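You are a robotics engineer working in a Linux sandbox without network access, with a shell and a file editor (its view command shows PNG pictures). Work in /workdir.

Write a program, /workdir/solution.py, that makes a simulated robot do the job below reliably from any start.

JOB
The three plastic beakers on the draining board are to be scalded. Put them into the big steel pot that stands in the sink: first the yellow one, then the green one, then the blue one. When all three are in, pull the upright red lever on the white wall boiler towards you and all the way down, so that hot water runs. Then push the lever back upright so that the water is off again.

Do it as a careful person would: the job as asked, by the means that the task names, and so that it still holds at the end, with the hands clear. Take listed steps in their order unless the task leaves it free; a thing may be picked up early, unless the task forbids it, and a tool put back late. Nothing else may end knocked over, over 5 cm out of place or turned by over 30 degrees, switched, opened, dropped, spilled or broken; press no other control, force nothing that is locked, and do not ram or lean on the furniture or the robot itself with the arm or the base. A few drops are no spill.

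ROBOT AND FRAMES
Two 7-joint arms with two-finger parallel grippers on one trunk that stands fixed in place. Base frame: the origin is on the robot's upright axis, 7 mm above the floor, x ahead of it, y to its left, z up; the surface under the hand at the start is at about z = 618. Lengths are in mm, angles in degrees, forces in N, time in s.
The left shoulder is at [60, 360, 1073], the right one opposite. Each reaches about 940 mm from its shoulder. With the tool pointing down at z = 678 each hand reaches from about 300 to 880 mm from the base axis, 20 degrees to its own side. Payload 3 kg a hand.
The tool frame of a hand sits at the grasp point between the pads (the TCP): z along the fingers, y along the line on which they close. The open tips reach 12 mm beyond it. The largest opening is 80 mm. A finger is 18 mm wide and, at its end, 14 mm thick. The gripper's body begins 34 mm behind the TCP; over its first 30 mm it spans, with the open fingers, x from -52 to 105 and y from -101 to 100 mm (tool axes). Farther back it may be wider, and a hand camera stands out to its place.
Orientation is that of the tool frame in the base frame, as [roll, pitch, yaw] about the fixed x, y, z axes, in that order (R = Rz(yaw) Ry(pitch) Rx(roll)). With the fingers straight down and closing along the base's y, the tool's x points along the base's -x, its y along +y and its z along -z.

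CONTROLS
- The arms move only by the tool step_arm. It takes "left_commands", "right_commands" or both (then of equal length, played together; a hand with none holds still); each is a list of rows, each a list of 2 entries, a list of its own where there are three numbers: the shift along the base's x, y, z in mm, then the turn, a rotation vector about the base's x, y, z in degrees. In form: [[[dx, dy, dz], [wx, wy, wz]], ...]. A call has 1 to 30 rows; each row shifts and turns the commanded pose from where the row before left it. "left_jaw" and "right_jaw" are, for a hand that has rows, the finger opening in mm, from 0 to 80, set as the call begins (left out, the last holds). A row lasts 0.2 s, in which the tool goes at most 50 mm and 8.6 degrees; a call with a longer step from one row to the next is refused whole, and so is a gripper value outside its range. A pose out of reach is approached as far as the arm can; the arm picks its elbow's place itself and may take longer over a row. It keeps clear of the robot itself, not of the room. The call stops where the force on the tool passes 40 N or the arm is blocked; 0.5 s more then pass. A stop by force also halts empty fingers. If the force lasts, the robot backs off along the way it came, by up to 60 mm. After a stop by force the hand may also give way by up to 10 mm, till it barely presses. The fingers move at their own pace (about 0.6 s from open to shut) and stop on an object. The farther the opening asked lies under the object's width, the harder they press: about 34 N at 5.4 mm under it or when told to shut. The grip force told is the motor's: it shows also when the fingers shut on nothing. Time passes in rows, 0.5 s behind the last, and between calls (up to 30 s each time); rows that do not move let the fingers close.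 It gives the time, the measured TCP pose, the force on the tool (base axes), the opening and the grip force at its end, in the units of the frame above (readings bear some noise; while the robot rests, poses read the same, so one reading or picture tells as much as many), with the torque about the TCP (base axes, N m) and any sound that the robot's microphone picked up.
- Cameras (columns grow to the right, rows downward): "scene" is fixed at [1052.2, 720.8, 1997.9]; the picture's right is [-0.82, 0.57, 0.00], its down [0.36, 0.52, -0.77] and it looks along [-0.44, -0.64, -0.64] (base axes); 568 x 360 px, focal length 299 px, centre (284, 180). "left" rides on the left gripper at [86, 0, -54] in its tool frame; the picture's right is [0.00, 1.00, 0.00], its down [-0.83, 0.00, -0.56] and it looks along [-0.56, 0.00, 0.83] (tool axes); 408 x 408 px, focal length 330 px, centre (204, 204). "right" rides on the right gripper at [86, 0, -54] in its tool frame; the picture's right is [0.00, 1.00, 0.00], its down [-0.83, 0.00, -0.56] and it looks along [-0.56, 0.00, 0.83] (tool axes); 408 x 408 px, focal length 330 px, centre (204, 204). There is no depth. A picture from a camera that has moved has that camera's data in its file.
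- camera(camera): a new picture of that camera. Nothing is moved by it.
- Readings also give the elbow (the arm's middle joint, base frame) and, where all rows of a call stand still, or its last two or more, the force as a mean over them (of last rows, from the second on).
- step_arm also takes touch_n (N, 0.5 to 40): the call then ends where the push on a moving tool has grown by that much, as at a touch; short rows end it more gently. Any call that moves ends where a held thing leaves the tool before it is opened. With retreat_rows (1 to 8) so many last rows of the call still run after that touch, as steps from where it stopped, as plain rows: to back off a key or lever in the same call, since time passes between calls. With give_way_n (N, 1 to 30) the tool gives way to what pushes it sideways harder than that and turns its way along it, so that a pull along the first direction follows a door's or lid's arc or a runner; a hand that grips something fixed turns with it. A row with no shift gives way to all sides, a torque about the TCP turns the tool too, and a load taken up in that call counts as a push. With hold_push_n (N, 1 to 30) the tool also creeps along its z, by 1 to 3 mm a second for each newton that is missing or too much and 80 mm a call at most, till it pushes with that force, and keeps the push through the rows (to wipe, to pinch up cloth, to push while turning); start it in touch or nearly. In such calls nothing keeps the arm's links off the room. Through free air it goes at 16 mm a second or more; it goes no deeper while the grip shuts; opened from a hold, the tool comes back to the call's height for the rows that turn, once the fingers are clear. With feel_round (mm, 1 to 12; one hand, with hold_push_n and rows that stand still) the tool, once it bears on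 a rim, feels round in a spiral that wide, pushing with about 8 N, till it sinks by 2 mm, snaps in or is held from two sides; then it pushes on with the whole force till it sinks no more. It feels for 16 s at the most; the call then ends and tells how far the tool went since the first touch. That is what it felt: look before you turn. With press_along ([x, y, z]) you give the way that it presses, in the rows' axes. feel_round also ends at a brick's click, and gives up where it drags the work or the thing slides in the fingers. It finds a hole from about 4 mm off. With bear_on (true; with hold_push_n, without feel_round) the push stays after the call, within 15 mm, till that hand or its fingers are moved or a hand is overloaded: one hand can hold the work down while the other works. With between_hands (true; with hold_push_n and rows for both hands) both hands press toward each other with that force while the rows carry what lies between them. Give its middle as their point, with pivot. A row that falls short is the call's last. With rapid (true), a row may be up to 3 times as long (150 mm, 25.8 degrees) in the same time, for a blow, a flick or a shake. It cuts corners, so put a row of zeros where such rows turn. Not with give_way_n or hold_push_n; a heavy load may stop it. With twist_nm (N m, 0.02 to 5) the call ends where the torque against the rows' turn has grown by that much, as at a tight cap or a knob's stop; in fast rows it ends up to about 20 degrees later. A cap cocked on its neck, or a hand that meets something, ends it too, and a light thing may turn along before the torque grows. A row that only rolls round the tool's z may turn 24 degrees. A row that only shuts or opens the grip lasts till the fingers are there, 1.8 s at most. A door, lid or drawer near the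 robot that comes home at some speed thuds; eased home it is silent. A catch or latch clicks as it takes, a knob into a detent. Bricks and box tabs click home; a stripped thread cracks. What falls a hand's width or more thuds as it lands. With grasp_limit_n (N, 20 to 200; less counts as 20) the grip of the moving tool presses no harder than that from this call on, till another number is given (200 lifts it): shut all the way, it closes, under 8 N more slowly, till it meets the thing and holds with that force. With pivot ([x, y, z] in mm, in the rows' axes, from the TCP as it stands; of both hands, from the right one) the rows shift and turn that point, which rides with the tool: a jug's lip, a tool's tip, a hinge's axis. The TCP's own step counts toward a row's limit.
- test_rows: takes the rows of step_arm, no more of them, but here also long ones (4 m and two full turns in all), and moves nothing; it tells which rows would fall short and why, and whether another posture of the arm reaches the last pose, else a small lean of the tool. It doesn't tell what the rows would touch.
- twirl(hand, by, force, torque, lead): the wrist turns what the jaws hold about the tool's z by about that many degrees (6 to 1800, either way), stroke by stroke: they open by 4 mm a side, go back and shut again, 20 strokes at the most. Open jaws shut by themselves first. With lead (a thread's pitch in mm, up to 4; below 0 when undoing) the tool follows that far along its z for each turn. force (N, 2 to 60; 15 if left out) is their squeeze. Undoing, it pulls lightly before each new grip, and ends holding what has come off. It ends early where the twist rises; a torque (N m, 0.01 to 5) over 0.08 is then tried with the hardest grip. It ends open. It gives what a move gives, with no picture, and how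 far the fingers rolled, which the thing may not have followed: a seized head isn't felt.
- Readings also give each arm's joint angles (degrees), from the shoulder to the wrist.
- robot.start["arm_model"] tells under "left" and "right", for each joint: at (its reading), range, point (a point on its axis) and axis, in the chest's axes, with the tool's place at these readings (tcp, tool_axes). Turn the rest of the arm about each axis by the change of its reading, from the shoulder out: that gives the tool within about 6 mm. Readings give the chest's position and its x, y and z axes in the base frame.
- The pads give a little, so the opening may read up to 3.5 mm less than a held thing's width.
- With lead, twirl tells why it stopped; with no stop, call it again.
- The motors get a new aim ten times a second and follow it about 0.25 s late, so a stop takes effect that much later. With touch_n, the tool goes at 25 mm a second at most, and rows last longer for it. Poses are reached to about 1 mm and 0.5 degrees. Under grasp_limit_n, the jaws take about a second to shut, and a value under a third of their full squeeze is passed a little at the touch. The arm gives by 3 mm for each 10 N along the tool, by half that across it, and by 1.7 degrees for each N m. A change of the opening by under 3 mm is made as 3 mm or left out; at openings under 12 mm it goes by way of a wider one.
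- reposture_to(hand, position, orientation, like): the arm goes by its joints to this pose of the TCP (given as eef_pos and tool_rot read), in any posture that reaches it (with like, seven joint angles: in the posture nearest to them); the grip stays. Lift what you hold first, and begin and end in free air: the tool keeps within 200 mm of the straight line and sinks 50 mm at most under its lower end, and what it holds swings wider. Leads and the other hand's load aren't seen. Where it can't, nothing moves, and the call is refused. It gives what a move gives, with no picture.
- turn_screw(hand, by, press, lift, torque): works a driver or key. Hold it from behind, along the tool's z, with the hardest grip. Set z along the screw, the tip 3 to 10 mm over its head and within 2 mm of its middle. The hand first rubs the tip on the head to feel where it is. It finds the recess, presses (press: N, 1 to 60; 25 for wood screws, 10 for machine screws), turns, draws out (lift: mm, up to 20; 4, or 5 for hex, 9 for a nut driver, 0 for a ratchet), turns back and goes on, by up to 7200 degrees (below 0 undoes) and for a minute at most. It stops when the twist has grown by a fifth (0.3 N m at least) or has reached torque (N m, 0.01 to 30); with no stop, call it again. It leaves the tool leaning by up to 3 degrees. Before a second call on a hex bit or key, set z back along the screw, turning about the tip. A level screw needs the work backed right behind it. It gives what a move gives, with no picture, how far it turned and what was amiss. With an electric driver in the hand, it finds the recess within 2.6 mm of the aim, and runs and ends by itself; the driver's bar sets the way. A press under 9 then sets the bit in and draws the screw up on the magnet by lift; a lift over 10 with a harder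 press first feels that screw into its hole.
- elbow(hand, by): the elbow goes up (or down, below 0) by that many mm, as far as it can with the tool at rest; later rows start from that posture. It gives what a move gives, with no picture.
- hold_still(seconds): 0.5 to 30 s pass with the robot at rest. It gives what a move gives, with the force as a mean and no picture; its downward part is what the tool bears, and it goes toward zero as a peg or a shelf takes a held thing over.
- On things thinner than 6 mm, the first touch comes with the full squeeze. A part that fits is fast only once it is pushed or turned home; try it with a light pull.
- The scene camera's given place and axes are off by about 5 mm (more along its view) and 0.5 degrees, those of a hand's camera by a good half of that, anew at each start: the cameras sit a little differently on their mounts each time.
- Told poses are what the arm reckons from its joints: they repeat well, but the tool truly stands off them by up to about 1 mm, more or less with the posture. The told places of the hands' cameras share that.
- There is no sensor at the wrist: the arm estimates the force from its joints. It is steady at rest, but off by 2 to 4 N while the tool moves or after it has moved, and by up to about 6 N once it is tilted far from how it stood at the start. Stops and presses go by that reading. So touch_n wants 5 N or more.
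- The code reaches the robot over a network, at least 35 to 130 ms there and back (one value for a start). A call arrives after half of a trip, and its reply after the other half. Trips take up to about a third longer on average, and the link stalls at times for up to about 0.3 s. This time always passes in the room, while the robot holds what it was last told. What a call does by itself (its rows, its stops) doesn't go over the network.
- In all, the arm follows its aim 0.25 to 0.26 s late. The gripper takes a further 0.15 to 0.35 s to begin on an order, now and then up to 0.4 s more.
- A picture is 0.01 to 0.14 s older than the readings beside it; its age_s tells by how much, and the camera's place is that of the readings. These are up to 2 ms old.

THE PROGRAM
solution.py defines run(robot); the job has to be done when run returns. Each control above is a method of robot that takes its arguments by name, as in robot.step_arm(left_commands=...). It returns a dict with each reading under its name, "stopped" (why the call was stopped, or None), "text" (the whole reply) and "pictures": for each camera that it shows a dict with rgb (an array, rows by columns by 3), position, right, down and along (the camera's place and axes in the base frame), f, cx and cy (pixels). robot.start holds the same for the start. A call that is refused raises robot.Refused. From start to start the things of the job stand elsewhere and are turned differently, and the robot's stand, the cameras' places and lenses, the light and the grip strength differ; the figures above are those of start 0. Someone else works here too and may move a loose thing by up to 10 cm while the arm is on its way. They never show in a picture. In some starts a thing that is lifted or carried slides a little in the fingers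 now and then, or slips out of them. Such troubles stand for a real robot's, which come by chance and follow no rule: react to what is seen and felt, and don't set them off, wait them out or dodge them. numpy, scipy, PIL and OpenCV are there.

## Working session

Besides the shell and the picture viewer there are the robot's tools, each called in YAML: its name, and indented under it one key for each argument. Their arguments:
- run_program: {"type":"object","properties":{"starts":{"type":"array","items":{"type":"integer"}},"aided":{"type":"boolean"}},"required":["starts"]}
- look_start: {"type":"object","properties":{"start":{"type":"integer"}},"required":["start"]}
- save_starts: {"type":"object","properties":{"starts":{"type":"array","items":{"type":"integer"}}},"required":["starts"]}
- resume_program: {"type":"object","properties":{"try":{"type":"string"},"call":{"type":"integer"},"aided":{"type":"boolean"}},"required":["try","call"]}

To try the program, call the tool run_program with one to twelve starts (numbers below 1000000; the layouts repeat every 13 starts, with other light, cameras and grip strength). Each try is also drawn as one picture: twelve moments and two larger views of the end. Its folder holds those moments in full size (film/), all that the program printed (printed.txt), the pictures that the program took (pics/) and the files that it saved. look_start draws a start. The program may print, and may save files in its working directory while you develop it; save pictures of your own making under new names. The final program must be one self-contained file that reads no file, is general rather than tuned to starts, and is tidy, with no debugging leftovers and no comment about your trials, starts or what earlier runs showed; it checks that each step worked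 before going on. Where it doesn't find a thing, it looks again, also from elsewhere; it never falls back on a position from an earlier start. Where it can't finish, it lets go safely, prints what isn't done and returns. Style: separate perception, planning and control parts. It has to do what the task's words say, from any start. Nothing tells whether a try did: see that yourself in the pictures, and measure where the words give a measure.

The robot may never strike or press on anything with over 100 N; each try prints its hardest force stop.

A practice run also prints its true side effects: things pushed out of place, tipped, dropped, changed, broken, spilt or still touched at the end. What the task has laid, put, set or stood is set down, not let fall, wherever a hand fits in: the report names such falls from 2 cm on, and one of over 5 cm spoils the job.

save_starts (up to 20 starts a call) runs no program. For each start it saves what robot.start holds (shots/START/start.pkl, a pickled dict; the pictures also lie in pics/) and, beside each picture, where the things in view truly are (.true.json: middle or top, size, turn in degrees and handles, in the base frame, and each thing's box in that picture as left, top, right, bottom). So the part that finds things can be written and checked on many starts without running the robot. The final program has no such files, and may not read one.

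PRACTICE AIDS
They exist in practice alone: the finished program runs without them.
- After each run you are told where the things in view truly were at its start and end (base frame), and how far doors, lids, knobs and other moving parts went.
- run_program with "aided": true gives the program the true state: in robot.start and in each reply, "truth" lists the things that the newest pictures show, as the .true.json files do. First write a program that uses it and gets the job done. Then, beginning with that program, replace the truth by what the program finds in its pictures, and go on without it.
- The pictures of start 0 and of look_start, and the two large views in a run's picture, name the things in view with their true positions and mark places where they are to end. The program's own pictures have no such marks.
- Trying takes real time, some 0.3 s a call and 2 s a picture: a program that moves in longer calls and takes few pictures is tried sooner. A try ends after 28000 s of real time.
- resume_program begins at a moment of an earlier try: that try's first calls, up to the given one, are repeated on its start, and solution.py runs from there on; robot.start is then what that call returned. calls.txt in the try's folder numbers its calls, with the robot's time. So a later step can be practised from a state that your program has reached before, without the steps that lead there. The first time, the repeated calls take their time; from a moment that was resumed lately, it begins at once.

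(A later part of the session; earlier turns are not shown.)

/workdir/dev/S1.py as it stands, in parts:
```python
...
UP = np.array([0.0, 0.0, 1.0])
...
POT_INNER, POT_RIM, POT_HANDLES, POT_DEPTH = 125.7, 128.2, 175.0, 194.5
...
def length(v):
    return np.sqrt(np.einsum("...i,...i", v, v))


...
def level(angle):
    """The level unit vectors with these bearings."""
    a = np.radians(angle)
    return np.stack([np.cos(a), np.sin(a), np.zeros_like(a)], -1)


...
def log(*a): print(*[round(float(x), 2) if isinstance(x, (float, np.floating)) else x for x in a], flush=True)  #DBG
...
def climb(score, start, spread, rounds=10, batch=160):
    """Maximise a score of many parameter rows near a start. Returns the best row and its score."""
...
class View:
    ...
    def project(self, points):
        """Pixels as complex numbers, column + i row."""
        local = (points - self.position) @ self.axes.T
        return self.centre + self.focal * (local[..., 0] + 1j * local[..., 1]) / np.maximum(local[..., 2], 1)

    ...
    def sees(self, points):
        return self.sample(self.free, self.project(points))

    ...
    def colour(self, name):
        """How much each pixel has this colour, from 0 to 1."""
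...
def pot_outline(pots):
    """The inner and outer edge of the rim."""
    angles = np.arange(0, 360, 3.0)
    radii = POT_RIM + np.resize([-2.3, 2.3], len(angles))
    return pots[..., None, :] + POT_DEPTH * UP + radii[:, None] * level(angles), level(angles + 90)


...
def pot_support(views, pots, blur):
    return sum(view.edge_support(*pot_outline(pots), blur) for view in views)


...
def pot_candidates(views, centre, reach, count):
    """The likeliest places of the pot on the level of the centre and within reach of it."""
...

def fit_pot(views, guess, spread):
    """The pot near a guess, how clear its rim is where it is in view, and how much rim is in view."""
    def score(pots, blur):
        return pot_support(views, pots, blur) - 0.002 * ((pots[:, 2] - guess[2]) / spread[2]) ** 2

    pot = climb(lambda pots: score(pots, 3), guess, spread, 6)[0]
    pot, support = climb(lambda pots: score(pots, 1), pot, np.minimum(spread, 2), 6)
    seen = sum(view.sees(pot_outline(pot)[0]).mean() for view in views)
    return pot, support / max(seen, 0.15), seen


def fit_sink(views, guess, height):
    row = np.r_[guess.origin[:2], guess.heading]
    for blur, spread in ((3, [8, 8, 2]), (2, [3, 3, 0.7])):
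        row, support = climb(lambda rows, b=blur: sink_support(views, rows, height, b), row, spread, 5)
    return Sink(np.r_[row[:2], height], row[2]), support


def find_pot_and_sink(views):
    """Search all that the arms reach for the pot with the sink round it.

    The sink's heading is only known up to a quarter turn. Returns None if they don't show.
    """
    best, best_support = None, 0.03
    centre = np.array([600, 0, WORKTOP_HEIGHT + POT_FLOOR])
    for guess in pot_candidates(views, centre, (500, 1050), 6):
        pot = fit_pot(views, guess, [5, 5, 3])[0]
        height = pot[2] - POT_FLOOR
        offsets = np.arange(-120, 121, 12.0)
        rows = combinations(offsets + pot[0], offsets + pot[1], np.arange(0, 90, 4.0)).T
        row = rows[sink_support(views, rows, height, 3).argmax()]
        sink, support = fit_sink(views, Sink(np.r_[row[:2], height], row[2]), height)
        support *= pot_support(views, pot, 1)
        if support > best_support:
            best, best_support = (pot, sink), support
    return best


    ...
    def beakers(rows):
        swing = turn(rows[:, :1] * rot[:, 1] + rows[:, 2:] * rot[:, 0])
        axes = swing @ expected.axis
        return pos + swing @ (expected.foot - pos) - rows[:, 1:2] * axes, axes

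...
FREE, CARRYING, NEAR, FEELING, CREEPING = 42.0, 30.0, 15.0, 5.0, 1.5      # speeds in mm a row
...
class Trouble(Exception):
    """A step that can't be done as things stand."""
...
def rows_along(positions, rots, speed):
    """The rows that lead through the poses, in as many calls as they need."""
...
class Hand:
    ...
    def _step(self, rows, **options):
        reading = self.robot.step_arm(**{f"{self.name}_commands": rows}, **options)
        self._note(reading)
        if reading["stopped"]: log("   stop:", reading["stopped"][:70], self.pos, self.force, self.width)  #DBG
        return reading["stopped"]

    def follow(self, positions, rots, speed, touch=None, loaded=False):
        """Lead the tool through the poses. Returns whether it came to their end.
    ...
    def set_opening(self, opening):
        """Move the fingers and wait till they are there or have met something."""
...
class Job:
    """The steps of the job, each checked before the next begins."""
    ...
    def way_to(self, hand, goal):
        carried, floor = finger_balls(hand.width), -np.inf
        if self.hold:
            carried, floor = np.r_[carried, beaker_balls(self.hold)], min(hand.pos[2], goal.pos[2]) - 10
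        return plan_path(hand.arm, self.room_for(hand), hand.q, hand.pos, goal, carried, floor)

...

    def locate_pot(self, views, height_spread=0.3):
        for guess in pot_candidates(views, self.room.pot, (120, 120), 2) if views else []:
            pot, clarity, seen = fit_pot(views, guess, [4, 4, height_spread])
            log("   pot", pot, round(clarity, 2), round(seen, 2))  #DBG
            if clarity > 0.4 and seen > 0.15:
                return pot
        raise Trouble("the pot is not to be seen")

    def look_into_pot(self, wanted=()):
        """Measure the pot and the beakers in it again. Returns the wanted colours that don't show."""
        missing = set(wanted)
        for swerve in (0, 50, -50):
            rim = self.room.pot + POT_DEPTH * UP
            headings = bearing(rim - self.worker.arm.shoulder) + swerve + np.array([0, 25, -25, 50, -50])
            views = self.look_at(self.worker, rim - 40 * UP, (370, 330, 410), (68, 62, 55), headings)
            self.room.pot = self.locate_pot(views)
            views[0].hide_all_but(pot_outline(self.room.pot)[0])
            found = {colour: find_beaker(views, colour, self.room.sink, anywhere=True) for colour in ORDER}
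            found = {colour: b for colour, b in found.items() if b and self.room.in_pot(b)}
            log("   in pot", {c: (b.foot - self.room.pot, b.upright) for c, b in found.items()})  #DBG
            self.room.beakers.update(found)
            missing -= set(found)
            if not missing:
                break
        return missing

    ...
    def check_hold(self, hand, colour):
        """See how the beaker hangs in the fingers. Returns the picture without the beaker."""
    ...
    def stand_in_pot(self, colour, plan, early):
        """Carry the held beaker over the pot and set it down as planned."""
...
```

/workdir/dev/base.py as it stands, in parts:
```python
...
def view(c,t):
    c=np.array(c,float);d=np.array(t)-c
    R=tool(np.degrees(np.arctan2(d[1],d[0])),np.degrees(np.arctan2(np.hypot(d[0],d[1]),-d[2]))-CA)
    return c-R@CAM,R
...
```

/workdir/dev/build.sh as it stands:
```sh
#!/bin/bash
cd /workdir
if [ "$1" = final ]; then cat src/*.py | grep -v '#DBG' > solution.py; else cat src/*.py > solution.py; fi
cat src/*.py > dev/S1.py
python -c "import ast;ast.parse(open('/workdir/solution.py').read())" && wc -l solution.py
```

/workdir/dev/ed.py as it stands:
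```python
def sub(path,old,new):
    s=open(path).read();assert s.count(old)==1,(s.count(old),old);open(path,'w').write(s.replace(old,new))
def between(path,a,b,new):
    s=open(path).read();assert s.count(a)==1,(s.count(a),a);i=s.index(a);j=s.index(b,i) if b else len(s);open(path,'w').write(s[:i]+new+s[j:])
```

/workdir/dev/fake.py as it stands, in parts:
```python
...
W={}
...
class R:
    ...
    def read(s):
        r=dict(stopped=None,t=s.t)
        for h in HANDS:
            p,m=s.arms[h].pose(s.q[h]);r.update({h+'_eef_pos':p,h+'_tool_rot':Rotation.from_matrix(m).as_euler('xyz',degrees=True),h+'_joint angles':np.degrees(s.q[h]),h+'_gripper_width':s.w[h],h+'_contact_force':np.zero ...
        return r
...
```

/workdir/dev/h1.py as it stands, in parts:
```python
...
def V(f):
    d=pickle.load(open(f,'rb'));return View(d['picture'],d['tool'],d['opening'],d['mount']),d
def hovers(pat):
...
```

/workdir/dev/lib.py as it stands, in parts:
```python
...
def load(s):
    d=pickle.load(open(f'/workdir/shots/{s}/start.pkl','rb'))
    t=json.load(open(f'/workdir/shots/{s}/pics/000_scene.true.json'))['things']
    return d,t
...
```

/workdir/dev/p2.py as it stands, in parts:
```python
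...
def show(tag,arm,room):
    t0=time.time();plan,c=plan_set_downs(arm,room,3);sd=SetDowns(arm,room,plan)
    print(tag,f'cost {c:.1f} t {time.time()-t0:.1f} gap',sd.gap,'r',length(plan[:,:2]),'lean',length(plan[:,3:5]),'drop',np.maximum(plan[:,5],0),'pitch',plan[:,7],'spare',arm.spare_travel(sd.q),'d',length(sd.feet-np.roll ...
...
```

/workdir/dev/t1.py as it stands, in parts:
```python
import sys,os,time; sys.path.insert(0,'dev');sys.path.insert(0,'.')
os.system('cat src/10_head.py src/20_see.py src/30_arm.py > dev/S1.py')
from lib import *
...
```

```bash
cd /workdir && sed -n 271,520p src/60_job.py; cat dev/fake.py dev/h2.py dev/mk_resume.py dev/ed.py dev/sum.sh
```

```text
            raise Trouble(f"the {colour} beaker has slipped in the fingers")
        was = self.hold  #DBG
        self.hold = Beaker((seen.foot - hand.pos) @ hand.rot, seen.axis @ hand.rot)
        log("   hold", self.hold.foot - was.foot, np.degrees(self.hold.axis - was.axis), hand.width)  #DBG
        hide_beakers(view, [seen])
        return view

    def set_down(self, hand, colour, pos, rot, free_height, reach_below, early=14):
        """Go straight down to the pose and on till the beaker stands; open, and go up again.

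        A beaker that meets something more than `early` above its place is taken up again.
        """
        start = pos + (hand.pos[2] - pos[2]) * UP
        if hand.follow([start, pos + free_height * UP], rot, NEAR) and hand.feel_toward(pos + 5 * UP, rot):
            hand.move(pos - reach_below * UP, rot, CREEPING, TOUCH - 2)
        log("   down", hand.pos - pos, hand.force, hand.width)  #DBG
        stands = hand.pinches and hand.pos[2] < pos[2] + early
        if stands:
            hand.set_opening(RELEASE_OPENING)
            self.room.beakers[colour] = Beaker(pos + rot @ self.hold.foot)
            self.hold = None
        hand.move(start, rot)
        if not stands:
            raise Trouble(f"the {colour} beaker didn't come down to its place")

    def stand_on_board(self, hand, colour, spot):
        """Carry the held beaker to a place on the board and set it down there."""
        def plan():
            put = plan_grip(hand.arm, self.room_for(hand), self.hold, spot, hand.q)
            if not put:
                raise Trouble(f"there is no place for the {colour} beaker")
            self.travel(hand, stance_at(hand.arm, put.pos + LIFT * UP, put.rot))
            return put

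        plan()
        self.check_hold(hand, colour)
        put = plan()
        self.set_down(hand, colour, put.pos, put.rot, 25, 6)

    def relay(self, colour, next_hold):
        """Stand the beaker beside the sink, with whichever hand reaches it."""
        if self.busy:
            self.rest(self.busy)
        arms = {name: hand.arm for name, hand in self.hands.items()}
        rooms = {name: self.room_for(hand).without(colour) for name, hand in self.hands.items()}
        plan = plan_relay(arms, rooms, self.room.beakers[colour], self.worker.name, next_hold)
        if not plan:
            raise Trouble(f"the {colour} beaker is out of reach")
        name, hold, spot = plan
        log("relay", name, hold, self.room.sink.from_base(spot.foot))  #DBG
        self.pick_up(self.hands[name], colour, hold, arms[name].rest)
        self.taken_from = spot
        self.stand_on_board(self.hands[name], colour, spot)

    def stand_in_pot(self, colour, plan, early):
        """Carry the held beaker over the pot and set it down as planned."""
        hand = self.worker
        self.travel(hand, plan_hover(hand.arm, self.room_for(hand), plan[0], self.hold))
        self.room.pot = self.locate_pot([self.check_hold(hand, colour)])
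        room = self.room_for(hand)
        plan, cost = polish_set_downs(hand.arm, room, plan, self.hold)
        if cost > ROOMY:
            plan, cost = min((plan, cost), plan_set_downs(hand.arm, room, len(plan), self.hold), key=lambda p: p[1])
        down = SetDowns(hand.arm, room, plan[:1], self.hold)
        log("   plan", round(cost, 1), plan[0], "gap", down.gap, np.degrees(down.q[0]))  #DBG
        self.travel(hand, plan_hover(hand.arm, room, plan[0], self.hold))
        self.set_down(hand, colour, down.pos[0], down.rot[0], 120, min(5, down.gap[0]), early)

    def draw_pot_nearer(self):
        """Ease the pot a little toward the arm, with the open fingers against the inside of its wall."""
        hand = self.worker
        self.use(hand)
        self.pot_drawn = True
        for swerve in sorted(range(-48, 49, 4), key=abs):
            direction = level(bearing(hand.arm.shoulder - self.room.pot) + swerve)
            dip = plan_pot_pull(hand.arm, self.room_for(hand), direction)
            if dip:
                break
        else:
            return
        log("pull", swerve, dip.cost, dip.rot[:, 2] * 57)  #DBG
        above, before = dip.pos + PULL_DIP * UP, self.room.pot
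        self.look_into_pot()
        if length(self.room.pot - before) > 8:
            self.pot_drawn = False
            raise Trouble("the pot doesn't keep still")
        self.travel(hand, stance_at(hand.arm, above, dip.rot))
        hand.set_opening(PULL_OPENING)
        if hand.feel_toward(dip.pos, dip.rot):
            hand.feel_toward(dip.pos + (PULL_RUN_UP + PULL_DISTANCE) * direction, dip.rot, 3 * TOUCH)
            log("   pulled", hand.pos - dip.pos, hand.force)  #DBG
            hand.move(hand.pos - PULL_RUN_UP * direction, dip.rot)
        hand.move(above, dip.rot)
        self.look_into_pot()

    def plan_places(self, colour):
        """Set-downs for this beaker and the ones after it."""
        count = len(ORDER) - ORDER.index(colour)
        plan, cost = plan_set_downs(self.worker.arm, self.room.without(colour), count)
        log("plan", round(cost, 1), plan[0])  #DBG
        if cost > ROOMY and count == len(ORDER) and not self.pot_drawn:
            self.draw_pot_nearer()
            return self.plan_places(colour)
        return plan

    def bring_to_pot(self, colour, strict):
        """One attempt at a beaker. Returns whether it is then seen in the pot.

        Unless strict, paper is left alone and the beaker may be released a little higher.
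        """
        beaker = self.look_for_beaker(colour)
        if self.room.in_pot(beaker):
            return True
        plan = self.plan_places(colour)
        if strict and beaker.upright and colour not in self.paper_free:
            self.free_from_paper(colour)
        arm, room = self.worker.arm, self.room.without(colour)
        hold, like = pinch_hold(*plan[0, 6:]), SetDowns(arm, room, plan[:1]).q[0]
        if not (beaker.upright and plan_grip(arm, room, hold, self.room.beakers[colour], like)):
            self.relay(colour, hold)
        self.pick_up(self.worker, colour, hold, like)
        self.stand_in_pot(colour, plan, 14 if strict else 28)
        return not self.look_into_pot([colour])

    def put_into_pot(self, colour):
        trouble = Trouble(f"the {colour} beaker doesn't show in the pot")
        for attempt in range(ATTEMPTS):
            try:
                if self.bring_to_pot(colour, strict=attempt < ATTEMPTS / 2):
                    return
            except Trouble as error:
                log("TROUBLE", error)  #DBG
                trouble = error
                if self.hold and self.busy.pinches:
                    self.stand_on_board(self.busy, colour, self.taken_from)
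                    self.look_into_pot()
                self.hold = None
        raise trouble

    def check_pot(self):
        """Make sure that all the beakers are still in the pot."""
        missing = self.look_into_pot(ORDER)
        for colour in ORDER:
            if colour in missing:
                self.put_into_pot(colour)

    # ---- the lever

    def look_at_lever(self, hand, guess, spread):
        target, views = guess.pivot + 30 * UP, []
        for swerves in ((30, 20, 10, 45), (-30, -20, -10, -45), (0, 10, -10), (55, -55)):
            views += self.look_at(hand, target, (230, 280, 330), (5, 20, 35), guess.heading + np.array(swerves))
            lever = len(views) > 1 and fit_lever(views, guess, spread)
            if lever:
                log("lever", lever)  #DBG
                return lever
        raise Trouble("the red lever is not to be seen")

    @staticmethod
    def swing_lever(hand, lever, rot, end):
        """Lead the pinched lever to one end of its travel. Returns whether its stop was felt there."""
        def lead(angle, speed):
            angles = np.linspace(lever.angle_of(hand.aim[0]), angle, 12)[1:]
            return hand.follow(*lever_poses(lever, rot, angles), speed, loaded=True)

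        def still_to_go():
            return way * (end - lever.angle_of(hand.pos))

        way = 1 if end else -1
        if still_to_go() > 6:
            lead(end - 6 * way, FEELING)
        log("   lever", lever.angle_of(hand.aim[0]), lever.angle_of(hand.pos), hand.force, hand.width, truth(hand, "boiler tap", "now"))  #DBG
        firm = max(length(hand.force) + 6, 20)
        for angle in end + way * np.arange(-3, 20, 1.5):
            before = still_to_go()
            free = lead(angle, CREEPING / 3)
            if not free or length(hand.force) > 33 or (length(hand.force) > firm and before - still_to_go() < 0.7):
                break
        log("   lever", angle, lever.angle_of(hand.pos), hand.force, hand.width, truth(hand, "boiler tap", "now"))  #DBG
        return still_to_go() < 6 and hand.width > LEVER_WIDTH / 2

    def work_lever(self, hand, lever):
        """Pinch the lever, pull it down unless that is done, push it upright, and let go."""
        grip = plan_lever_grip(hand.arm, self.room_for(hand), lever)
        if not grip:
            lever = replace(lever, grip=LEVER_SHORT_GRIP)
            grip = plan_lever_grip(hand.arm, self.room_for(hand), lever)
        if not grip:
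            raise Trouble("the red lever is out of reach")
        back = -LEVER_APPROACH * grip.rot[:, 2]
        self.travel(hand, stance_at(hand.arm, grip.pos + back, grip.rot))
        hand.set_opening(LEVER_OPENING)
        if hand.feel_toward(grip.pos, grip.rot):
            hand.set_opening(0)
        if abs(hand.width - LEVER_WIDTH) < 7:
            self.water_ran = self.water_ran or self.swing_lever(hand, lever, grip.rot, LEVER_TRAVEL)
            self.swing_lever(hand, lever, grip.rot, 0)
        hand.set_opening(LEVER_OPENING)
        hand.move(hand.pos + back)

    def run_the_water(self):
        sink = self.room.sink
        guess = Lever(sink.to_base(TAP_IN_SINK), sink.heading, 0.0)
        hand = self.nearest_hand(guess.pivot)
        lever = self.look_at_lever(hand, guess, 10)
        for _ in range(ATTEMPTS):
            self.work_lever(hand, lever)
            lever = self.look_at_lever(hand, lever, 2)
            if self.water_ran and lever.angle < 4:
                return
        raise Trouble("the lever is not upright" if self.water_ran else "the lever didn't go all the way down")

    # ---- the end

    def finish(self):
        """Lower a beaker that is still held onto what is under it, and draw the hand back."""
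        hand = self.busy
        if not hand:
            return
        if self.hold and hand.pinches:
            start = hand.pos
            hand.feel_toward(np.r_[start[:2], self.room.pot[2] + BEAKER_HEIGHT - GRIP_DEPTH], hand.rot)
            hand.set_opening(RELEASE_OPENING)
            hand.move(start)
        self.hold = None
        self.rest(hand)


def run(robot):
    job = Job(robot)
    steps = [("finding the sink and the pot", job.find_the_workplace)]
    steps += [(f"putting the {colour} beaker into the pot", partial(job.put_into_pot, colour)) for colour in ORDER]
    steps += [("checking the pot", job.check_pot), ("turning the water on and off", job.run_the_water)]
    for part in (steps, [("drawing the hands back", job.finish)]):
        for index, (_, step) in enumerate(part):
            try:
                step()
            except (Trouble, robot.Refused) as error:
                print(f"Not done, as {error}:", "; ".join(name for name, _ in part[index:]))
                break
    print("." * 0 + "\n" * 3000)  #DBG
"""Kinematic dry run of the job with perfect perception."""
import sys,io,contextlib,time;sys.path.insert(0,'/workdir/dev')
from lib import *;import S1 as S;from S1 import *
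import copy
W={}
class FV:
    def __init__(s,p,tool=None,*a): s.tool=tool
    def __getattr__(s,n): return lambda *a,**k:None
S.View=FV;S.find_mount_error=lambda v:np.zeros(3);S.keep=lambda *a:None;S.hide_beakers=lambda *a:None
S.find_pot_and_sink=lambda v:(W['room'].pot.copy(),W['room'].sink);S.face_the_wall=lambda v,s:s
S.find_beaker=lambda v,c,s,anywhere=False:copy.deepcopy(W['room'].beakers.get(c))
S.pot_candidates=lambda *a:[0];S.fit_pot=lambda *a:(W['room'].pot.copy(),1,1);S.fit_sink=lambda v,s,h:(s,1)
S.fit_held_beaker=lambda v,c,e:e;S.fit_lever=lambda v,g,s:g
S.fit_scrap=lambda v,b,s:(s.heading+1,float(length(s.from_base(b.foot)[:2]-[-238,394])<6))
class R:
    class Refused(Exception):pass
    def __init__(s,d):
        s.start=d;s.arms={h:Arm(d,h) for h in HANDS};s.q={h:a.rest.copy() for h,a in s.arms.items()};s.w={h:80 for h in HANDS};s.held={};s.t=0
        s.aim={h:s.arms[h].pose(s.q[h]) for h in HANDS}
    def read(s):
        r=dict(stopped=None,t=s.t)
        for h in HANDS:
            p,m=s.arms[h].pose(s.q[h]);r.update({h+'_eef_pos':p,h+'_tool_rot':Rotation.from_matrix(m).as_euler('xyz',degrees=True),h+'_joint angles':np.degrees(s.q[h]),h+'_gripper_width':s.w[h],h+'_contact_force':np.zeros(3)})
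        return r
    def camera(s,camera):return dict(pictures={camera:None})
    def reposture_to(s,hand,position,orientation,like):s.q[hand]=np.radians(like);s.t+=1.5;return s.read()
    def step_arm(s,**k):
        h='left' if 'left_commands' in k else 'right';a=s.arms[h];room=W['room'];p,m=s.aim[h]
        assert 1<=len(k[h+'_commands'])<=30
        if h+'_jaw' in k:
            j=k[h+'_jaw'];s.w[h]=j
            if j==0:
                s.w[h]=18 if p[2]>1400 else 4
                for c,b in list(room.beakers.items()):
                    if length(b.mouth-p)<45:s.held[h]=(c,Beaker((b.foot-p)@m,b.axis@m));del room.beakers[c]
            elif h in s.held:
                c,b=s.held.pop(h);f=p+m@b.foot;f[2]=room.pot[2] if f[2]<800 else room.sink.origin[2];room.beakers[c]=Beaker(f)
        p0=p
        for d,w in k[h+'_commands']:
            assert length(np.array(d))<=50 and length(np.array(w))<=8.6,(d,w)
            p=p+d;m=turn(w)@m;q=s.q[h][None]
            for _ in range(4):c,miss=a.step(q,p,m);q=np.clip(q+c,a.low,a.high)
            if miss[0]>3:print('MISS',h,miss,np.degrees(q))
            s.q[h]=q[0];s.t+=0.2
        if k.get('touch_n',0)>20:room.pot=room.pot+unit(p-p0)*38
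        s.aim[h]=p,m;s.t+=0.8
        return s.read()
def dry(s,change=None):
    d,room=true_room(S,s)
    if change:change(room)
    W['room']=room;r=R(d);o=io.StringIO();t0=time.time()
    with contextlib.redirect_stdout(o):S.run(r)
    L=[l.strip() for l in o.getvalue().split('\n') if l.strip()]
    keep=[l[:90] if not l.startswith('relay') else 'relay '+l.split()[1]+l[l.index('axis=')+11:] for l in L if l.startswith(('TROUBLE','Not','no p','MISS','pull '))]
    open('/tmp/dry.log','w').write('\n'.join(L))
    print(s,f'{r.t:.0f}s cpu {time.time()-t0:.0f}',[l.split()[1] for l in L if l.startswith('plan') and 'gap' in l],[k[:60] for k in dict.fromkeys(keep)][:4],flush=True)
if __name__=='__main__':
    for s in map(int,sys.argv[1:]):dry(s)
from h1 import *
import S1 as S
T=np.array([true_room(S,s)[1].pot for s in STANDS]);rng=np.random.default_rng(1)
def fine(views,guess):
    pot,sup=climb(lambda p:pot_support(views,p,1)-0.0003*length(p-guess)**2,guess,[3,3,1e-3],5)
    seen=sum(v.sees(pot_outline(pot)[0]).mean() for v in views);return pot,sup/max(seen,.15),seen
E=[];C=[];F=[]
for f,pot,c in hovers('03[345]_*'):
    v,d=V(f);pos,rot=d['tool'];best=None
    m=v.colour(c)>0.5;m=ndimage.binary_dilation(ndimage.binary_fill_holes(m),iterations=3);v.free*=~m
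    t=T[length((T-pot)[:,:2]).argmin()]
    p,cl,seen=fine([v],pot);C.append((cl,seen,length(p-pot)))
    if length((t-pot)[:2])<8:E.append([length((x-t)[:2]) for x in (pot,p,(p+pot)/2)])
    for k in range(12):
        dd=rng.uniform(15,100);g=pot+dd*level(rng.uniform(0,360));p2,cl2,s2=fine([v],g);F.append((dd,cl2,length(p2-g)))
E=np.array(E);C=np.array(C);F=np.array(F);np.set_printoptions(precision=2)
print(len(E),E.mean(0),E.max(0));print(np.sort(C[:,0])[:8],np.sort(C[:,1])[:5],np.sort(C[:,2])[-8:]);print(F[np.argsort(-F[:,1])[:12]],len(F))
"""mk_resume.py START TAILFILE: solution.py = debug build + embedded arm model + a test's run()"""
import sys;sys.path.insert(0,'/workdir/dev')
from lib import *
d,t=load(0)
s=open('/workdir/dev/S1.py').read()
s+='\nARM_MODEL='+repr(json.loads(json.dumps(d['arm_model'],default=lambda x:np.asarray(x).tolist())))+'''
class Wrapped:
    def __init__(s,r):
        s._r=r;s.start=dict(r.hold_still(seconds=0.5));s.start['arm_model']=ARM_MODEL
        s.start['pictures']={h:r.camera(camera=h)['pictures'][h] for h in HANDS}
    def __getattr__(s,n): return getattr(s._r,n)
'''
open('/workdir/solution.py','w').write(s+open(sys.argv[1]).read())
def sub(path,old,new):
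    s=open(path).read();assert s.count(old)==1,(s.count(old),old);open(path,'w').write(s.replace(old,new))
def between(path,a,b,new):
    s=open(path).read();assert s.count(a)==1,(s.count(a),a);i=s.index(a);j=s.index(b,i) if b else len(s);open(path,'w').write(s[:i]+new+s[j:])
#!/bin/bash
# sum.sh RUN : notable log lines
for d in /workdir/runs/$1_start*; do echo "== $(basename $d): plans $(grep -E '^   plan' $d/printed.txt | awk '{printf "%s ",$2}') down $(grep -E '^   down' $d/printed.txt | sed 's/\].*//' | awk '{printf "%s ",$NF}') hold $(grep -E "^   hold" $d/printed.txt | sed 's/\].*//' | awk '{printf "%s ",$NF}') paper $(grep -E "^   paper" $d/printed.txt | awk '{printf "%s ",$3}') shifts $(grep again $d/printed.txt | sed 's/.*shift//' | tr -d '[]' | awk '{d=sqrt($1*$1+$2*$2); if(d>8) printf "%d ",d}')"
grep -E 'TROUBLE|Not done|no path|refused|Traceback|Error|^pull|blocked|left the tool|passed its' $d/printed.txt | cut -c1-150 | head -8; done
```

```bash
cd /workdir && python - <<'E'
import sys;sys.path.insert(0,'dev')
from ed import *
between('src/20_see.py','def fit_pot(views, guess, spread):','def fit_sink(','''def rim_is_clear(views, pot, least):
    """Whether enough of the pot's rim is in view, and is an edge where it is."""
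    seen = sum(view.sees(pot_outline(pot)[0]).mean() for view in views)
    return seen > 0.15 and pot_support(views, pot, 1) > least * seen


def fit_pot(views, guess, spread):
    def score(pots, blur):
        return pot_support(views, pots, blur) - 0.002 * ((pots[:, 2] - guess[2]) / spread[2]) ** 2

    pot = climb(lambda pots: score(pots, 3), guess, spread, 6)[0]
    return climb(lambda pots: score(pots, 1), pot, np.minimum(spread, 2), 6)[0]


def find_pot_near(views, known, height_spread):
    """The pot within a hand's width of its last known place; None if it doesn't show."""
    guesses = [known, *pot_candidates(views, known, (120, 120), 2)]
    pots = [fit_pot(views, guess, [4, 4, height_spread]) for guess in guesses]
    return max((pot for pot in pots if rim_is_clear(views, pot, 0.4)),
               key=lambda pot: pot_support(views, pot, 1), default=None)


def confirm_pot(view, known):
    """The pot's place improved by a picture of a part of its rim; None if it is not at that place."""
    def score(pots):
        return pot_support([view], pots, 1) - 0.0003 * length(pots - known) ** 2

    pot = climb(score, known, [3, 3, 1e-3], 5)[0]
    return (pot + known) / 2 if length(pot - known) < 9 and rim_is_clear([view], pot, 0.5) else None


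''')
sub('src/20_see.py','pot = fit_pot(views, guess, [5, 5, 3])[0]','pot = fit_pot(views, guess, [5, 5, 3])')
between('src/60_job.py','    def locate_pot(self','    def look_into_pot(','''    def locate_pot(self, views, height_spread=0.3):
        pot = find_pot_near(views, self.room.pot, height_spread) if views else None
        log("   pot", pot)  #DBG
        if pot is None:
            raise Trouble("the pot is not to be seen")
        return pot

''')
sub('src/60_job.py','''    def stand_in_pot(self, colour, plan, early):''','''    def stand_in_pot(self, colour, plan, strict):''')
sub('src/60_job.py','''        self.room.pot = self.locate_pot([self.check_hold(hand, colour)])
''','''        pot = confirm_pot(self.check_hold(hand, colour), self.room.pot)
        log("   hover pot", pot)  #DBG
        if pot is not None:
            self.room.pot = pot
        elif strict:
            raise Trouble("the pot is no longer where it was")
''')
sub('src/60_job.py','min(5, down.gap[0]), early)','min(5, down.gap[0]), 14 if strict else 28)')
sub('src/60_job.py','self.stand_in_pot(colour, plan, 14 if strict else 28)','self.stand_in_pot(colour, plan, strict)')
sub('src/60_job.py','''        Unless strict, paper is left alone and the beaker may be released a little higher.''','''        Unless strict, paper is left alone, a poor view of the pot from above it is put up with,
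        and the beaker may be released a little higher.''')
sub('dev/fake.py',"S.pot_candidates=lambda *a:[0];S.fit_pot=lambda *a:(W['room'].pot.copy(),1,1);","S.find_pot_near=lambda *a:W['room'].pot.copy();S.confirm_pot=lambda v,k:W['room'].pot.copy() if length(k-W['room'].pot)<9 else None;")
E
dev/build.sh; cd dev; cat h1.py; cat > h3.py <<'E'
from h1 import *
import S1 as S
rng=np.random.default_rng(1);n=0;bad=0;fp=[]
for f,pot,c in hovers('03[345]_*'):
    v,d=V(f)
    m=v.colour(c)>0.5;m=ndimage.binary_dilation(ndimage.binary_fill_holes(m),iterations=3);v.free*=~m
    n+=1;bad+=S.confirm_pot(v,pot) is None
    for k in range(8):
        dd=rng.uniform(12,100);g=pot+dd*level(rng.uniform(0,360))
        if S.confirm_pot(v,g) is not None: fp.append(dd)
print(n,bad,fp)
E
python h3.py; python fake.py 0 82
```

```text
1842 solution.py
import sys,glob,re;sys.path.insert(0,'/workdir/dev')
from lib import *;from S1 import *
def V(f):
    d=pickle.load(open(f,'rb'));return View(d['picture'],d['tool'],d['opening'],d['mount']),d
def hovers(pat):
  for r in sorted(glob.glob('/workdir/runs/'+pat)):
    t=open(r+'/printed.txt').read()
    P=[np.array(x.split(),float) for x,c,s in re.findall(r'^   pot \[(.*?)\] (\S+) (\S+)',t,re.M) if 0.9<float(s)<1.1]
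    pot=np.median(P[-3:],0)
    fs=[f for f in sorted(glob.glob(r+'/v*.pkl'))]
    k=0
    for f in fs:
        d=pickle.load(open(f,'rb'))
        if d['opening']<12 and length((d['tool'][0]-pot)[:2])<120:
            yield f,pot,ORDER[min(k,2)];k+=1
if __name__=='__main__':
  ims=[]
  for pat,i,bad in (('033_start101',1,[874.,-349.6,635.2]),('034_start108',2,[791.,-351.7,626.2]),('033_start101',0,[854.3,-336.8,635.3])):
    f,pot,c=list(hovers(pat))[i];v,d=V(f);im=cv2.resize(d['picture']['rgb'],None,fx=1.5,fy=1.5);im=(255*(im/255.)**0.7).astype(np.uint8)
    for p,col in ((pot,(0,255,0)),(np.array(bad),(255,0,0))):
        for z in v.project(pot_outline(p)[0]):cv2.circle(im,(int(z.real*1.5),int(z.imag*1.5)),1,col,-1)
    ims.append(im[::-1,::-1])
  Image.fromarray(np.hstack(ims)).save('/tmp/m.png')
71 0 [13.745404801354447]
0 330s cpu 14 ['0.5', '0.3', '0.1'] []
82 329s cpu 29 ['12.2', '5.1', '1.2'] ['pull 32 1.69 [  0.   0. -57.]']
```

```bash
cd /workdir/dev && cat > h4.py <<'E'
from h1 import *
import S1 as S
rng=np.random.default_rng(1);E=[]
for r in sorted(glob.glob('/workdir/runs/03[345]_*')):
    t=open(r+'/printed.txt').read()
    P=[np.array(x.split(),float) for x,c,s in re.findall(r'^   pot \[(.*?)\] (\S+) (\S+)',t,re.M) if 0.9<float(s)<1.1]
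    pot=np.median(P[-3:],0);k=0
    for f in sorted(glob.glob(r+'/v*.pkl'))[5:]:
        v,d=V(f)
        tgt=pot+(POT_DEPTH-40)*UP
        if d['opening']>70 and abs(v.project(tgt)-v.centre)<8:
            g=pot+rng.uniform(0,100)*level(rng.uniform(0,360))*(k%2);k+=1
            p=S.find_pot_near([v],g,0.3);E.append(999 if p is None else length(p-pot))
print(len(E),np.sort(E)[-8:])
E
time python h4.py
```

```text
95 [0.8 1.1 1.1 1.2 1.2 1.9 1.9 2.4]
real	0m14.026s
user	0m13.919s
sys	0m0.296s
```

```bash
cd /workdir/dev && cat lib.py && cat > mk_fault.py <<'E'
"""mk_fault.py START:fault,fault ... : debug build + a wrapper that lets beakers go (development test of the recovery)"""
import sys;sys.path.insert(0,'/workdir/dev')
from lib import *
F={}
for a in sys.argv[1:]:
    s,f=a.split(':');d,t=load(int(s));F[tuple(np.round(d['pictures']['scene']['position'],0).tolist())]=f.split(',')
s=open('/workdir/dev/S1.py').read()+'\nFAULTS='+repr(F)+'''
_run=run
def run(robot):
    faults=list(FAULTS[tuple(np.round(robot.start['pictures']['scene']['position'],0).tolist())])
    travel,pick=Job.travel,Job.pick_up
    st={}
    def drop(hand):
        log("INJECT drop at",hand.pos)
        hand.set_opening(16);hand.set_opening(0)
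    def pick_up(self,hand,colour,hold,like):
        if colour[0]+'moved' in faults:
            faults.remove(colour[0]+'moved');self.room.beakers[colour].foot=self.room.beakers[colour].foot+90*level(self.room.sink.heading+20);log("INJECT belief")
        pick(self,hand,colour,hold,like);st['c']=colour[0]
        if colour[0]+'pot' in faults:
            faults.remove(colour[0]+'pot');self.room.pot=self.room.pot+50*level(self.room.sink.heading+200);log("INJECT pot belief")
    def trav(self,hand,goal,by_rest=True):
        for f in faults:
            if self.hold and f[0]==st['c'] and f[1].isdigit():
                faults.remove(f);p,r=self.way_to(hand,goal);k=int(round(len(p)*int(f[1:])/100))
                if k: hand.follow(p[:k],r[:k],CARRYING)
                if k<len(p)-3:
                    hand._step(next(rows_along(np.r_[[hand.pos],p[k:k+3]],np.r_[[hand.rot],r[k:k+3]],12)),**{hand.name+'_jaw':16.})
                drop(hand)
                raise Trouble("the arm was stopped on its way")
        travel(self,hand,goal,by_rest)
    Job.travel,Job.pick_up=trav,pick_up
    _run(robot)
'''
open('/workdir/solution.py','w').write(s)
E
python mk_fault.py 1:y0,g0,b0 2:y100,gpot 3:ymoved,g30 4:y60,b40
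```

```text
import json,pickle,numpy as np,cv2
from PIL import Image
def load(s):
    d=pickle.load(open(f'/workdir/shots/{s}/start.pkl','rb'))
    t=json.load(open(f'/workdir/shots/{s}/pics/000_scene.true.json'))['things']
    return d,t
REF={'stock pot':(0,0,0),'boiler tap':(-19.6,80.5,828.6),'wiper paper roll':(41.7,658.8,363),'pot sink mixer spout':(250.3,29,519.7)}
def frame(t):
    A=[];B=[]
    for x in t:
        if x['name'] in REF: A.append(REF[x['name']]);B.append(x.get('pivot',x.get('centre',x.get('top'))))
    b=[x['centre'] for x in t if x['name']=='beaker']
    if len(b)>=2 and abs(np.linalg.norm(np.subtract(b[0],b[1]))-126.5)<3:
        A+=[(-199.6,203.3,310.7),(-220,328,310.8)];B+=b[:2]
    A=np.array(A,float);B=np.array(B,float);a=A-A.mean(0);b=B-B.mean(0)
    yaw=np.arctan2((a[:,0]*b[:,1]-a[:,1]*b[:,0]).sum(),(a[:,:2]*b[:,:2]).sum())
    c,s=np.cos(yaw),np.sin(yaw);R=np.array([[c,-s,0],[s,c,0],[0,0,1]])
    return B.mean(0)-R@A.mean(0),R,yaw
def proj(p,P):
    P=np.atleast_2d(P)-np.array(p['position'])
    z=P@np.array(p['along'])
    return np.stack([p['cx']+p['f']*(P@np.array(p['right']))/z,p['cy']+p['f']*(P@np.array(p['down']))/z],-1)
def ray(p,u,v):
    d=np.array(p['along'])+(u-p['cx'])/p['f']*np.array(p['right'])+(v-p['cy'])/p['f']*np.array(p['down'])
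    return d/np.linalg.norm(d)
def onz(p,u,v,z):
    d=ray(p,u,v);o=np.array(p['position']);return o+d*(z-o[2])/d[2]
def tri(obs):
    A=np.zeros((3,3));b=np.zeros(3)
    for o,d in obs:
        M=np.eye(3)-np.outer(d,d);A+=M;b+=M@o
    return np.linalg.solve(A,b)
def loadpic(path):
    p=json.load(open(path[:-4]+'.json'));p={k:(np.array(v) if isinstance(v,list) else v) for k,v in p.items()}
    p['rgb']=np.array(Image.open(path).convert('RGB'));return p
def ortho(p,o,ex,ey,xr,yr,res=1.0):
    xs=np.arange(xr[0],xr[1],res);ys=np.arange(yr[0],yr[1],res)
    X,Y=np.meshgrid(xs,ys);P=o+X[...,None]*ex+Y[...,None]*ey
    uv=proj(p,P.reshape(-1,3)).reshape(*X.shape,2).astype(np.float32)-0.5
    return cv2.remap(p['rgb'],uv[...,0],uv[...,1],cv2.INTER_CUBIC)
def grid(p,o,ex,ey,xr,yr,res,step,gain=1):
    im=ortho(p,np.array(o,float),np.array(ex,float),np.array(ey,float),xr,yr,res)
    im=np.ascontiguousarray((255*np.clip(im/255.,0,1)**(1/gain)).astype(np.uint8));ov=im.copy()
    for k in range(int(np.ceil(xr[0]/step))*step,xr[1],step):
        x=int((k-xr[0])/res);cv2.line(ov,(x,0),(x,9999),(0,255,0) if k else (255,0,0),1)
    for k in range(int(np.ceil(yr[0]/step))*step,yr[1],step):
        y=int((k-yr[0])/res);cv2.line(ov,(0,y),(9999,y),(0,255,0) if k else (255,0,0),1)
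    im=cv2.addWeighted(im,.65,ov,.35,0)
    for k in range(int(np.ceil(xr[0]/step))*step,xr[1],step): cv2.putText(im,str(k),(int((k-xr[0])/res)-8,10),0,.35,(255,0,255))
    for k in range(int(np.ceil(yr[0]/step))*step,yr[1],step): cv2.putText(im,str(k),(0,int((k-yr[0])/res)+4),0,.35,(255,0,255))
    return im
STANDS=[11,51,14,8,15,24,3,16,5,9,4,0,6,84,12,1,10,23,2,82,26,27]
def true_room(S,s):
    d,t=load(s);o,R,yaw=frame(t)
    sink=S.Sink(o+R@[18.5,-66.5,260.4],np.degrees(yaw))
    bs=[x for x in t if x['name']=='beaker']
    room=S.Room(sink,o+R@[-2,4.5,0],{c:S.Beaker(np.array([*b['centre'][:2],sink.origin[2]])) for c,b in zip(S.ORDER,bs)})
    return d,room
```

run_program:
  starts: [1,2,3,4]

```text
start 1: the program ran to its end; ended at 238 s after 84 calls; force stops 2, the hardest at 40 N; side effects: none; picture: runs/036_start1/film.png
truly, at the start (base frame, mm): beaker middle [596.0, -5.0, 948.0], turned 4.0 degrees; stock pot top [809.0, -195.0, 637.0], turned 4.0 degrees; beaker middle [568.0, 118.0, 948.0], turned 4.0 degrees; beaker middle [623.0, 555.0, 948.0], turned -179.0 degrees; boiler tap middle [784.0, -116.0, 1490.0], turned to 0.0 degrees (shut 0.0, open 60.0); wiper paper roll middle [807.0, 465.0, 1001.0], turned 4.0 degrees; torn paper towel middle [605.0, 336.0, 905.0], its own corners [[510.0, 173.0, 906.0], [720.0, 185.0, 900.0], [699.0, 497.0, 926.0], [491.0, 488.0, 900.0]], 100% lying open
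truly, at the end (base frame, mm): beaker middle [813.0, 73.0, 929.0], turned -1.0 degrees; stock pot top [809.0, -195.0, 637.0], turned 4.0 degrees; beaker middle [568.0, 118.0, 948.0], turned 4.0 degrees; beaker middle [623.0, 555.0, 948.0], turned -179.0 degrees; boiler tap middle [784.0, -116.0, 1490.0], turned to 0.0 degrees (shut 0.0, open 60.0)
truly, parts that move: boiler tap turns from 0 (shut) to 60 (open) degrees: 0 at the start, 0 to 0 on the way, 0 at the end; pot sink hot tap turns from 0 (shut) to 120 (open) degrees: 0 at the start, 0 to 0 on the way, 0 at the end; pot sink mixer spout turns from -80 (shut) to 80 (open) degrees: -18 at the start, -18 to -18 on the way, -18 at the end; pot sink cold tap turns from 0 (shut) to 120 (open) degrees: 0 at the start, 0 to 0 on the way, 0 at the end; carton flap turns from 0 (shut) to 170 (open) degrees: 4 at the start, 4 to 16 on the way, 10 at the end; carton flap turns from 0 (shut) to 170 (open) degrees: 4 at the start, 4 to 4 on the way, 4 at the end; carton flap turns from 0 (shut) to 170 (open) degrees: 12 at the start, 12 to 12 on the way, 12 at the end; carton flap turns from 0 (shut) to 170 (open) degrees: 16 at the start, 16 to 16 on the way, 16 at the end

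start 2: the program ran to its end; ended at 410 s after 197 calls; force stops 0; side effects: juice beaker was dropped, not set down; beaker was let fall 22 cm into its place; picture: runs/036_start2/film.png
truly, at the start (base frame, mm): beaker middle [665.0, -106.0, 942.0], turned 6.0 degrees; stock pot top [885.0, -287.0, 631.0], turned 6.0 degrees; beaker middle [631.0, 16.0, 942.0], turned 6.0 degrees; beaker middle [579.0, 433.0, 942.0], turned -177.0 degrees; boiler tap middle [857.0, -209.0, 1484.0], turned to 0.0 degrees (shut 0.0, open 60.0); boiler power key middle [944.0, -263.0, 1454.0], slid to -0.0 (shut 0.0, open 2.0); wiper paper roll middle [856.0, 372.0, 994.0], turned 6.0 degrees; torn paper towel middle [660.0, 235.0, 899.0], its own corners [[572.0, 68.0, 900.0], [781.0, 88.0, 893.0], [747.0, 399.0, 920.0], [539.0, 382.0, 894.0]], 100% lying open
truly, at the end (base frame, mm): beaker middle [931.0, -268.0, 681.0], turned -51.0 degrees; beaker middle [881.0, -338.0, 683.0], turned 4.0 degrees; beaker middle [851.0, -238.0, 679.0], turned 107.0 degrees; boiler tap middle [857.0, -209.0, 1484.0], turned to 0.0 degrees (shut 0.0, open 60.0)
truly, parts that move: boiler tap turns from 0 (shut) to 60 (open) degrees: 0 at the start, 0 to 60 on the way, 0 at the end; boiler power key slides from 0 (shut) to 2 (open) mm: -0 at the start, -0 to -0 on the way, -0 at the end; pot sink mixer spout turns from -80 (shut) to 80 (open) degrees: -18 at the start, -18 to -18 on the way, -18 at the end; pot sink cold tap turns from 0 (shut) to 120 (open) degrees: 0 at the start, 0 to 0 on the way, 0 at the end; carton flap turns from 0 (shut) to 170 (open) degrees: 4 at the start, 4 to 10 on the way, 10 at the end; carton flap turns from 0 (shut) to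 170 (open) degrees: 4 at the start, 4 to 4 on the way, 4 at the end; carton flap turns from 0 (shut) to 170 (open) degrees: 12 at the start, 12 to 12 on the way, 12 at the end; carton flap turns from 0 (shut) to 170 (open) degrees: 28 at the start, 28 to 28 on the way, 28 at the end

start 3: the program ran to its end; ended at 423 s after 209 calls; force stops 0; side effects: none; picture: runs/036_start3/film.png
truly, at the start (base frame, mm): beaker middle [576.0, 188.0, 952.0], turned -4.0 degrees; stock pot top [760.0, -30.0, 642.0], turned -4.0 degrees; beaker middle [566.0, 314.0, 953.0], turned -4.0 degrees; beaker middle [669.0, 750.0, 952.0], turned 20.0 degrees; boiler tap middle [747.0, 51.0, 1494.0], turned to 0.0 degrees (shut 0.0, open 60.0); paper scrap middle [656.0, 309.0, 915.0], its own corners [[724.0, 283.0, 917.0], [719.0, 329.0, 921.0], [592.0, 323.0, 913.0], [613.0, 295.0, 902.0]], 48% lying open; torn paper towel middle [634.0, 524.0, 909.0], its own corners [[517.0, 376.0, 910.0], [726.0, 358.0, 904.0], [749.0, 670.0, 930.0], [542.0, 691.0, 905.0]], 100% lying open
truly, at the end (base frame, mm): beaker middle [797.0, -63.0, 693.0], turned -64.0 degrees; stock pot top [760.0, -30.0, 642.0], turned -4.0 degrees; beaker middle [787.0, 25.0, 690.0], turned -32.0 degrees; beaker middle [709.0, -4.0, 691.0], turned 3.0 degrees; boiler tap middle [747.0, 51.0, 1494.0], turned to 0.0 degrees (shut 0.0, open 60.0)
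truly, parts that move: boiler tap turns from 0 (shut) to 60 (open) degrees: 0 at the start, 0 to 60 on the way, 0 at the end; pot sink cold tap turns from 0 (shut) to 120 (open) degrees: 0 at the start, 0 to 0 on the way, 0 at the end; pot sink mixer spout turns from -80 (shut) to 80 (open) degrees: -18 at the start, -18 to -18 on the way, -18 at the end; boiler power key slides from 0 (shut) to 2 (open) mm: -0 at the start, -0 to -0 on the way, -0 at the end; carton flap turns from 0 (shut) to 170 (open) degrees: 16 at the start, 16 to 16 on the way, 16 at the end; carton flap turns from 0 (shut) to 170 (open) degrees: 16 at the start, 16 to 16 on the way, 16 at the end; carton flap turns from 0 (shut) to 170 (open) degrees: 10 at the start, 10 to 10 on the way, 10 at the end; boiler stop valve turns from 0 (shut) to 90 (open) degrees: 90 at the start, 90 to 90 on the way, 90 at the end

start 4: the program ran to its end; ended at 332 s after 177 calls; force stops 0; side effects: juice beaker was dropped, not set down; beaker was let fall 32 cm into its place; picture: runs/036_start4/film.png
truly, at the start (base frame, mm): beaker middle [583.0, -128.0, 938.0], turned -2.0 degrees; stock pot top [776.0, -337.0, 627.0], turned -2.0 degrees; beaker middle [566.0, -3.0, 938.0], turned -2.0 degrees; beaker middle [662.0, 415.0, 938.0], turned -171.0 degrees; boiler tap middle [759.0, -256.0, 1480.0], turned to 0.0 degrees (shut 0.0, open 60.0); pot sink mixer spout middle [949.0, -289.0, 1262.0], turned to -18.0 degrees (shut -80.0, open 80.0); wiper paper roll middle [838.0, 320.0, 990.0], turned -2.0 degrees; torn paper towel middle [625.0, 211.0, 895.0], its own corners [[515.0, 57.0, 896.0], [724.0, 49.0, 889.0], [733.0, 362.0, 916.0], [525.0, 373.0, 890.0]],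 100% lying open; pot sink cold tap middle [979.0, -395.0, 1129.0], turned to 0.0 degrees (shut 0.0, open 120.0)
truly, at the end (base frame, mm): beaker middle [814.0, -304.0, 657.0], turned 76.0 degrees; beaker middle [718.0, -331.0, 677.0], turned -26.0 degrees; beaker middle [791.0, -372.0, 679.0], turned 103.0 degrees; boiler tap middle [759.0, -256.0, 1480.0], turned to 0.0 degrees (shut 0.0, open 60.0)
truly, parts that move: boiler tap turns from 0 (shut) to 60 (open) degrees: 0 at the start, 0 to 60 on the way, 0 at the end; pot sink mixer spout turns from -80 (shut) to 80 (open) degrees: -18 at the start, -18 to -18 on the way, -18 at the end; pot sink cold tap turns from 0 (shut) to 120 (open) degrees: 0 at the start, 0 to 0 on the way, 0 at the end; pot sink hot tap turns from 0 (shut) to 120 (open) degrees: 0 at the start, 0 to 0 on the way, 0 at the end; carton flap turns from 0 (shut) to 170 (open) degrees: 4 at the start, 4 to 28 on the way, 4 at the end; carton flap turns from 0 (shut) to 170 (open) degrees: 4 at the start, 4 to 4 on the way, 4 at the end; carton flap turns from 0 (shut) to 170 (open) degrees: 12 at the start, 12 to 12 on the way, 12 at the end; carton flap turns from 0 (shut) to 170 (open) degrees: 16 at the start, 16 to 16 on the way, 16 at the end
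```

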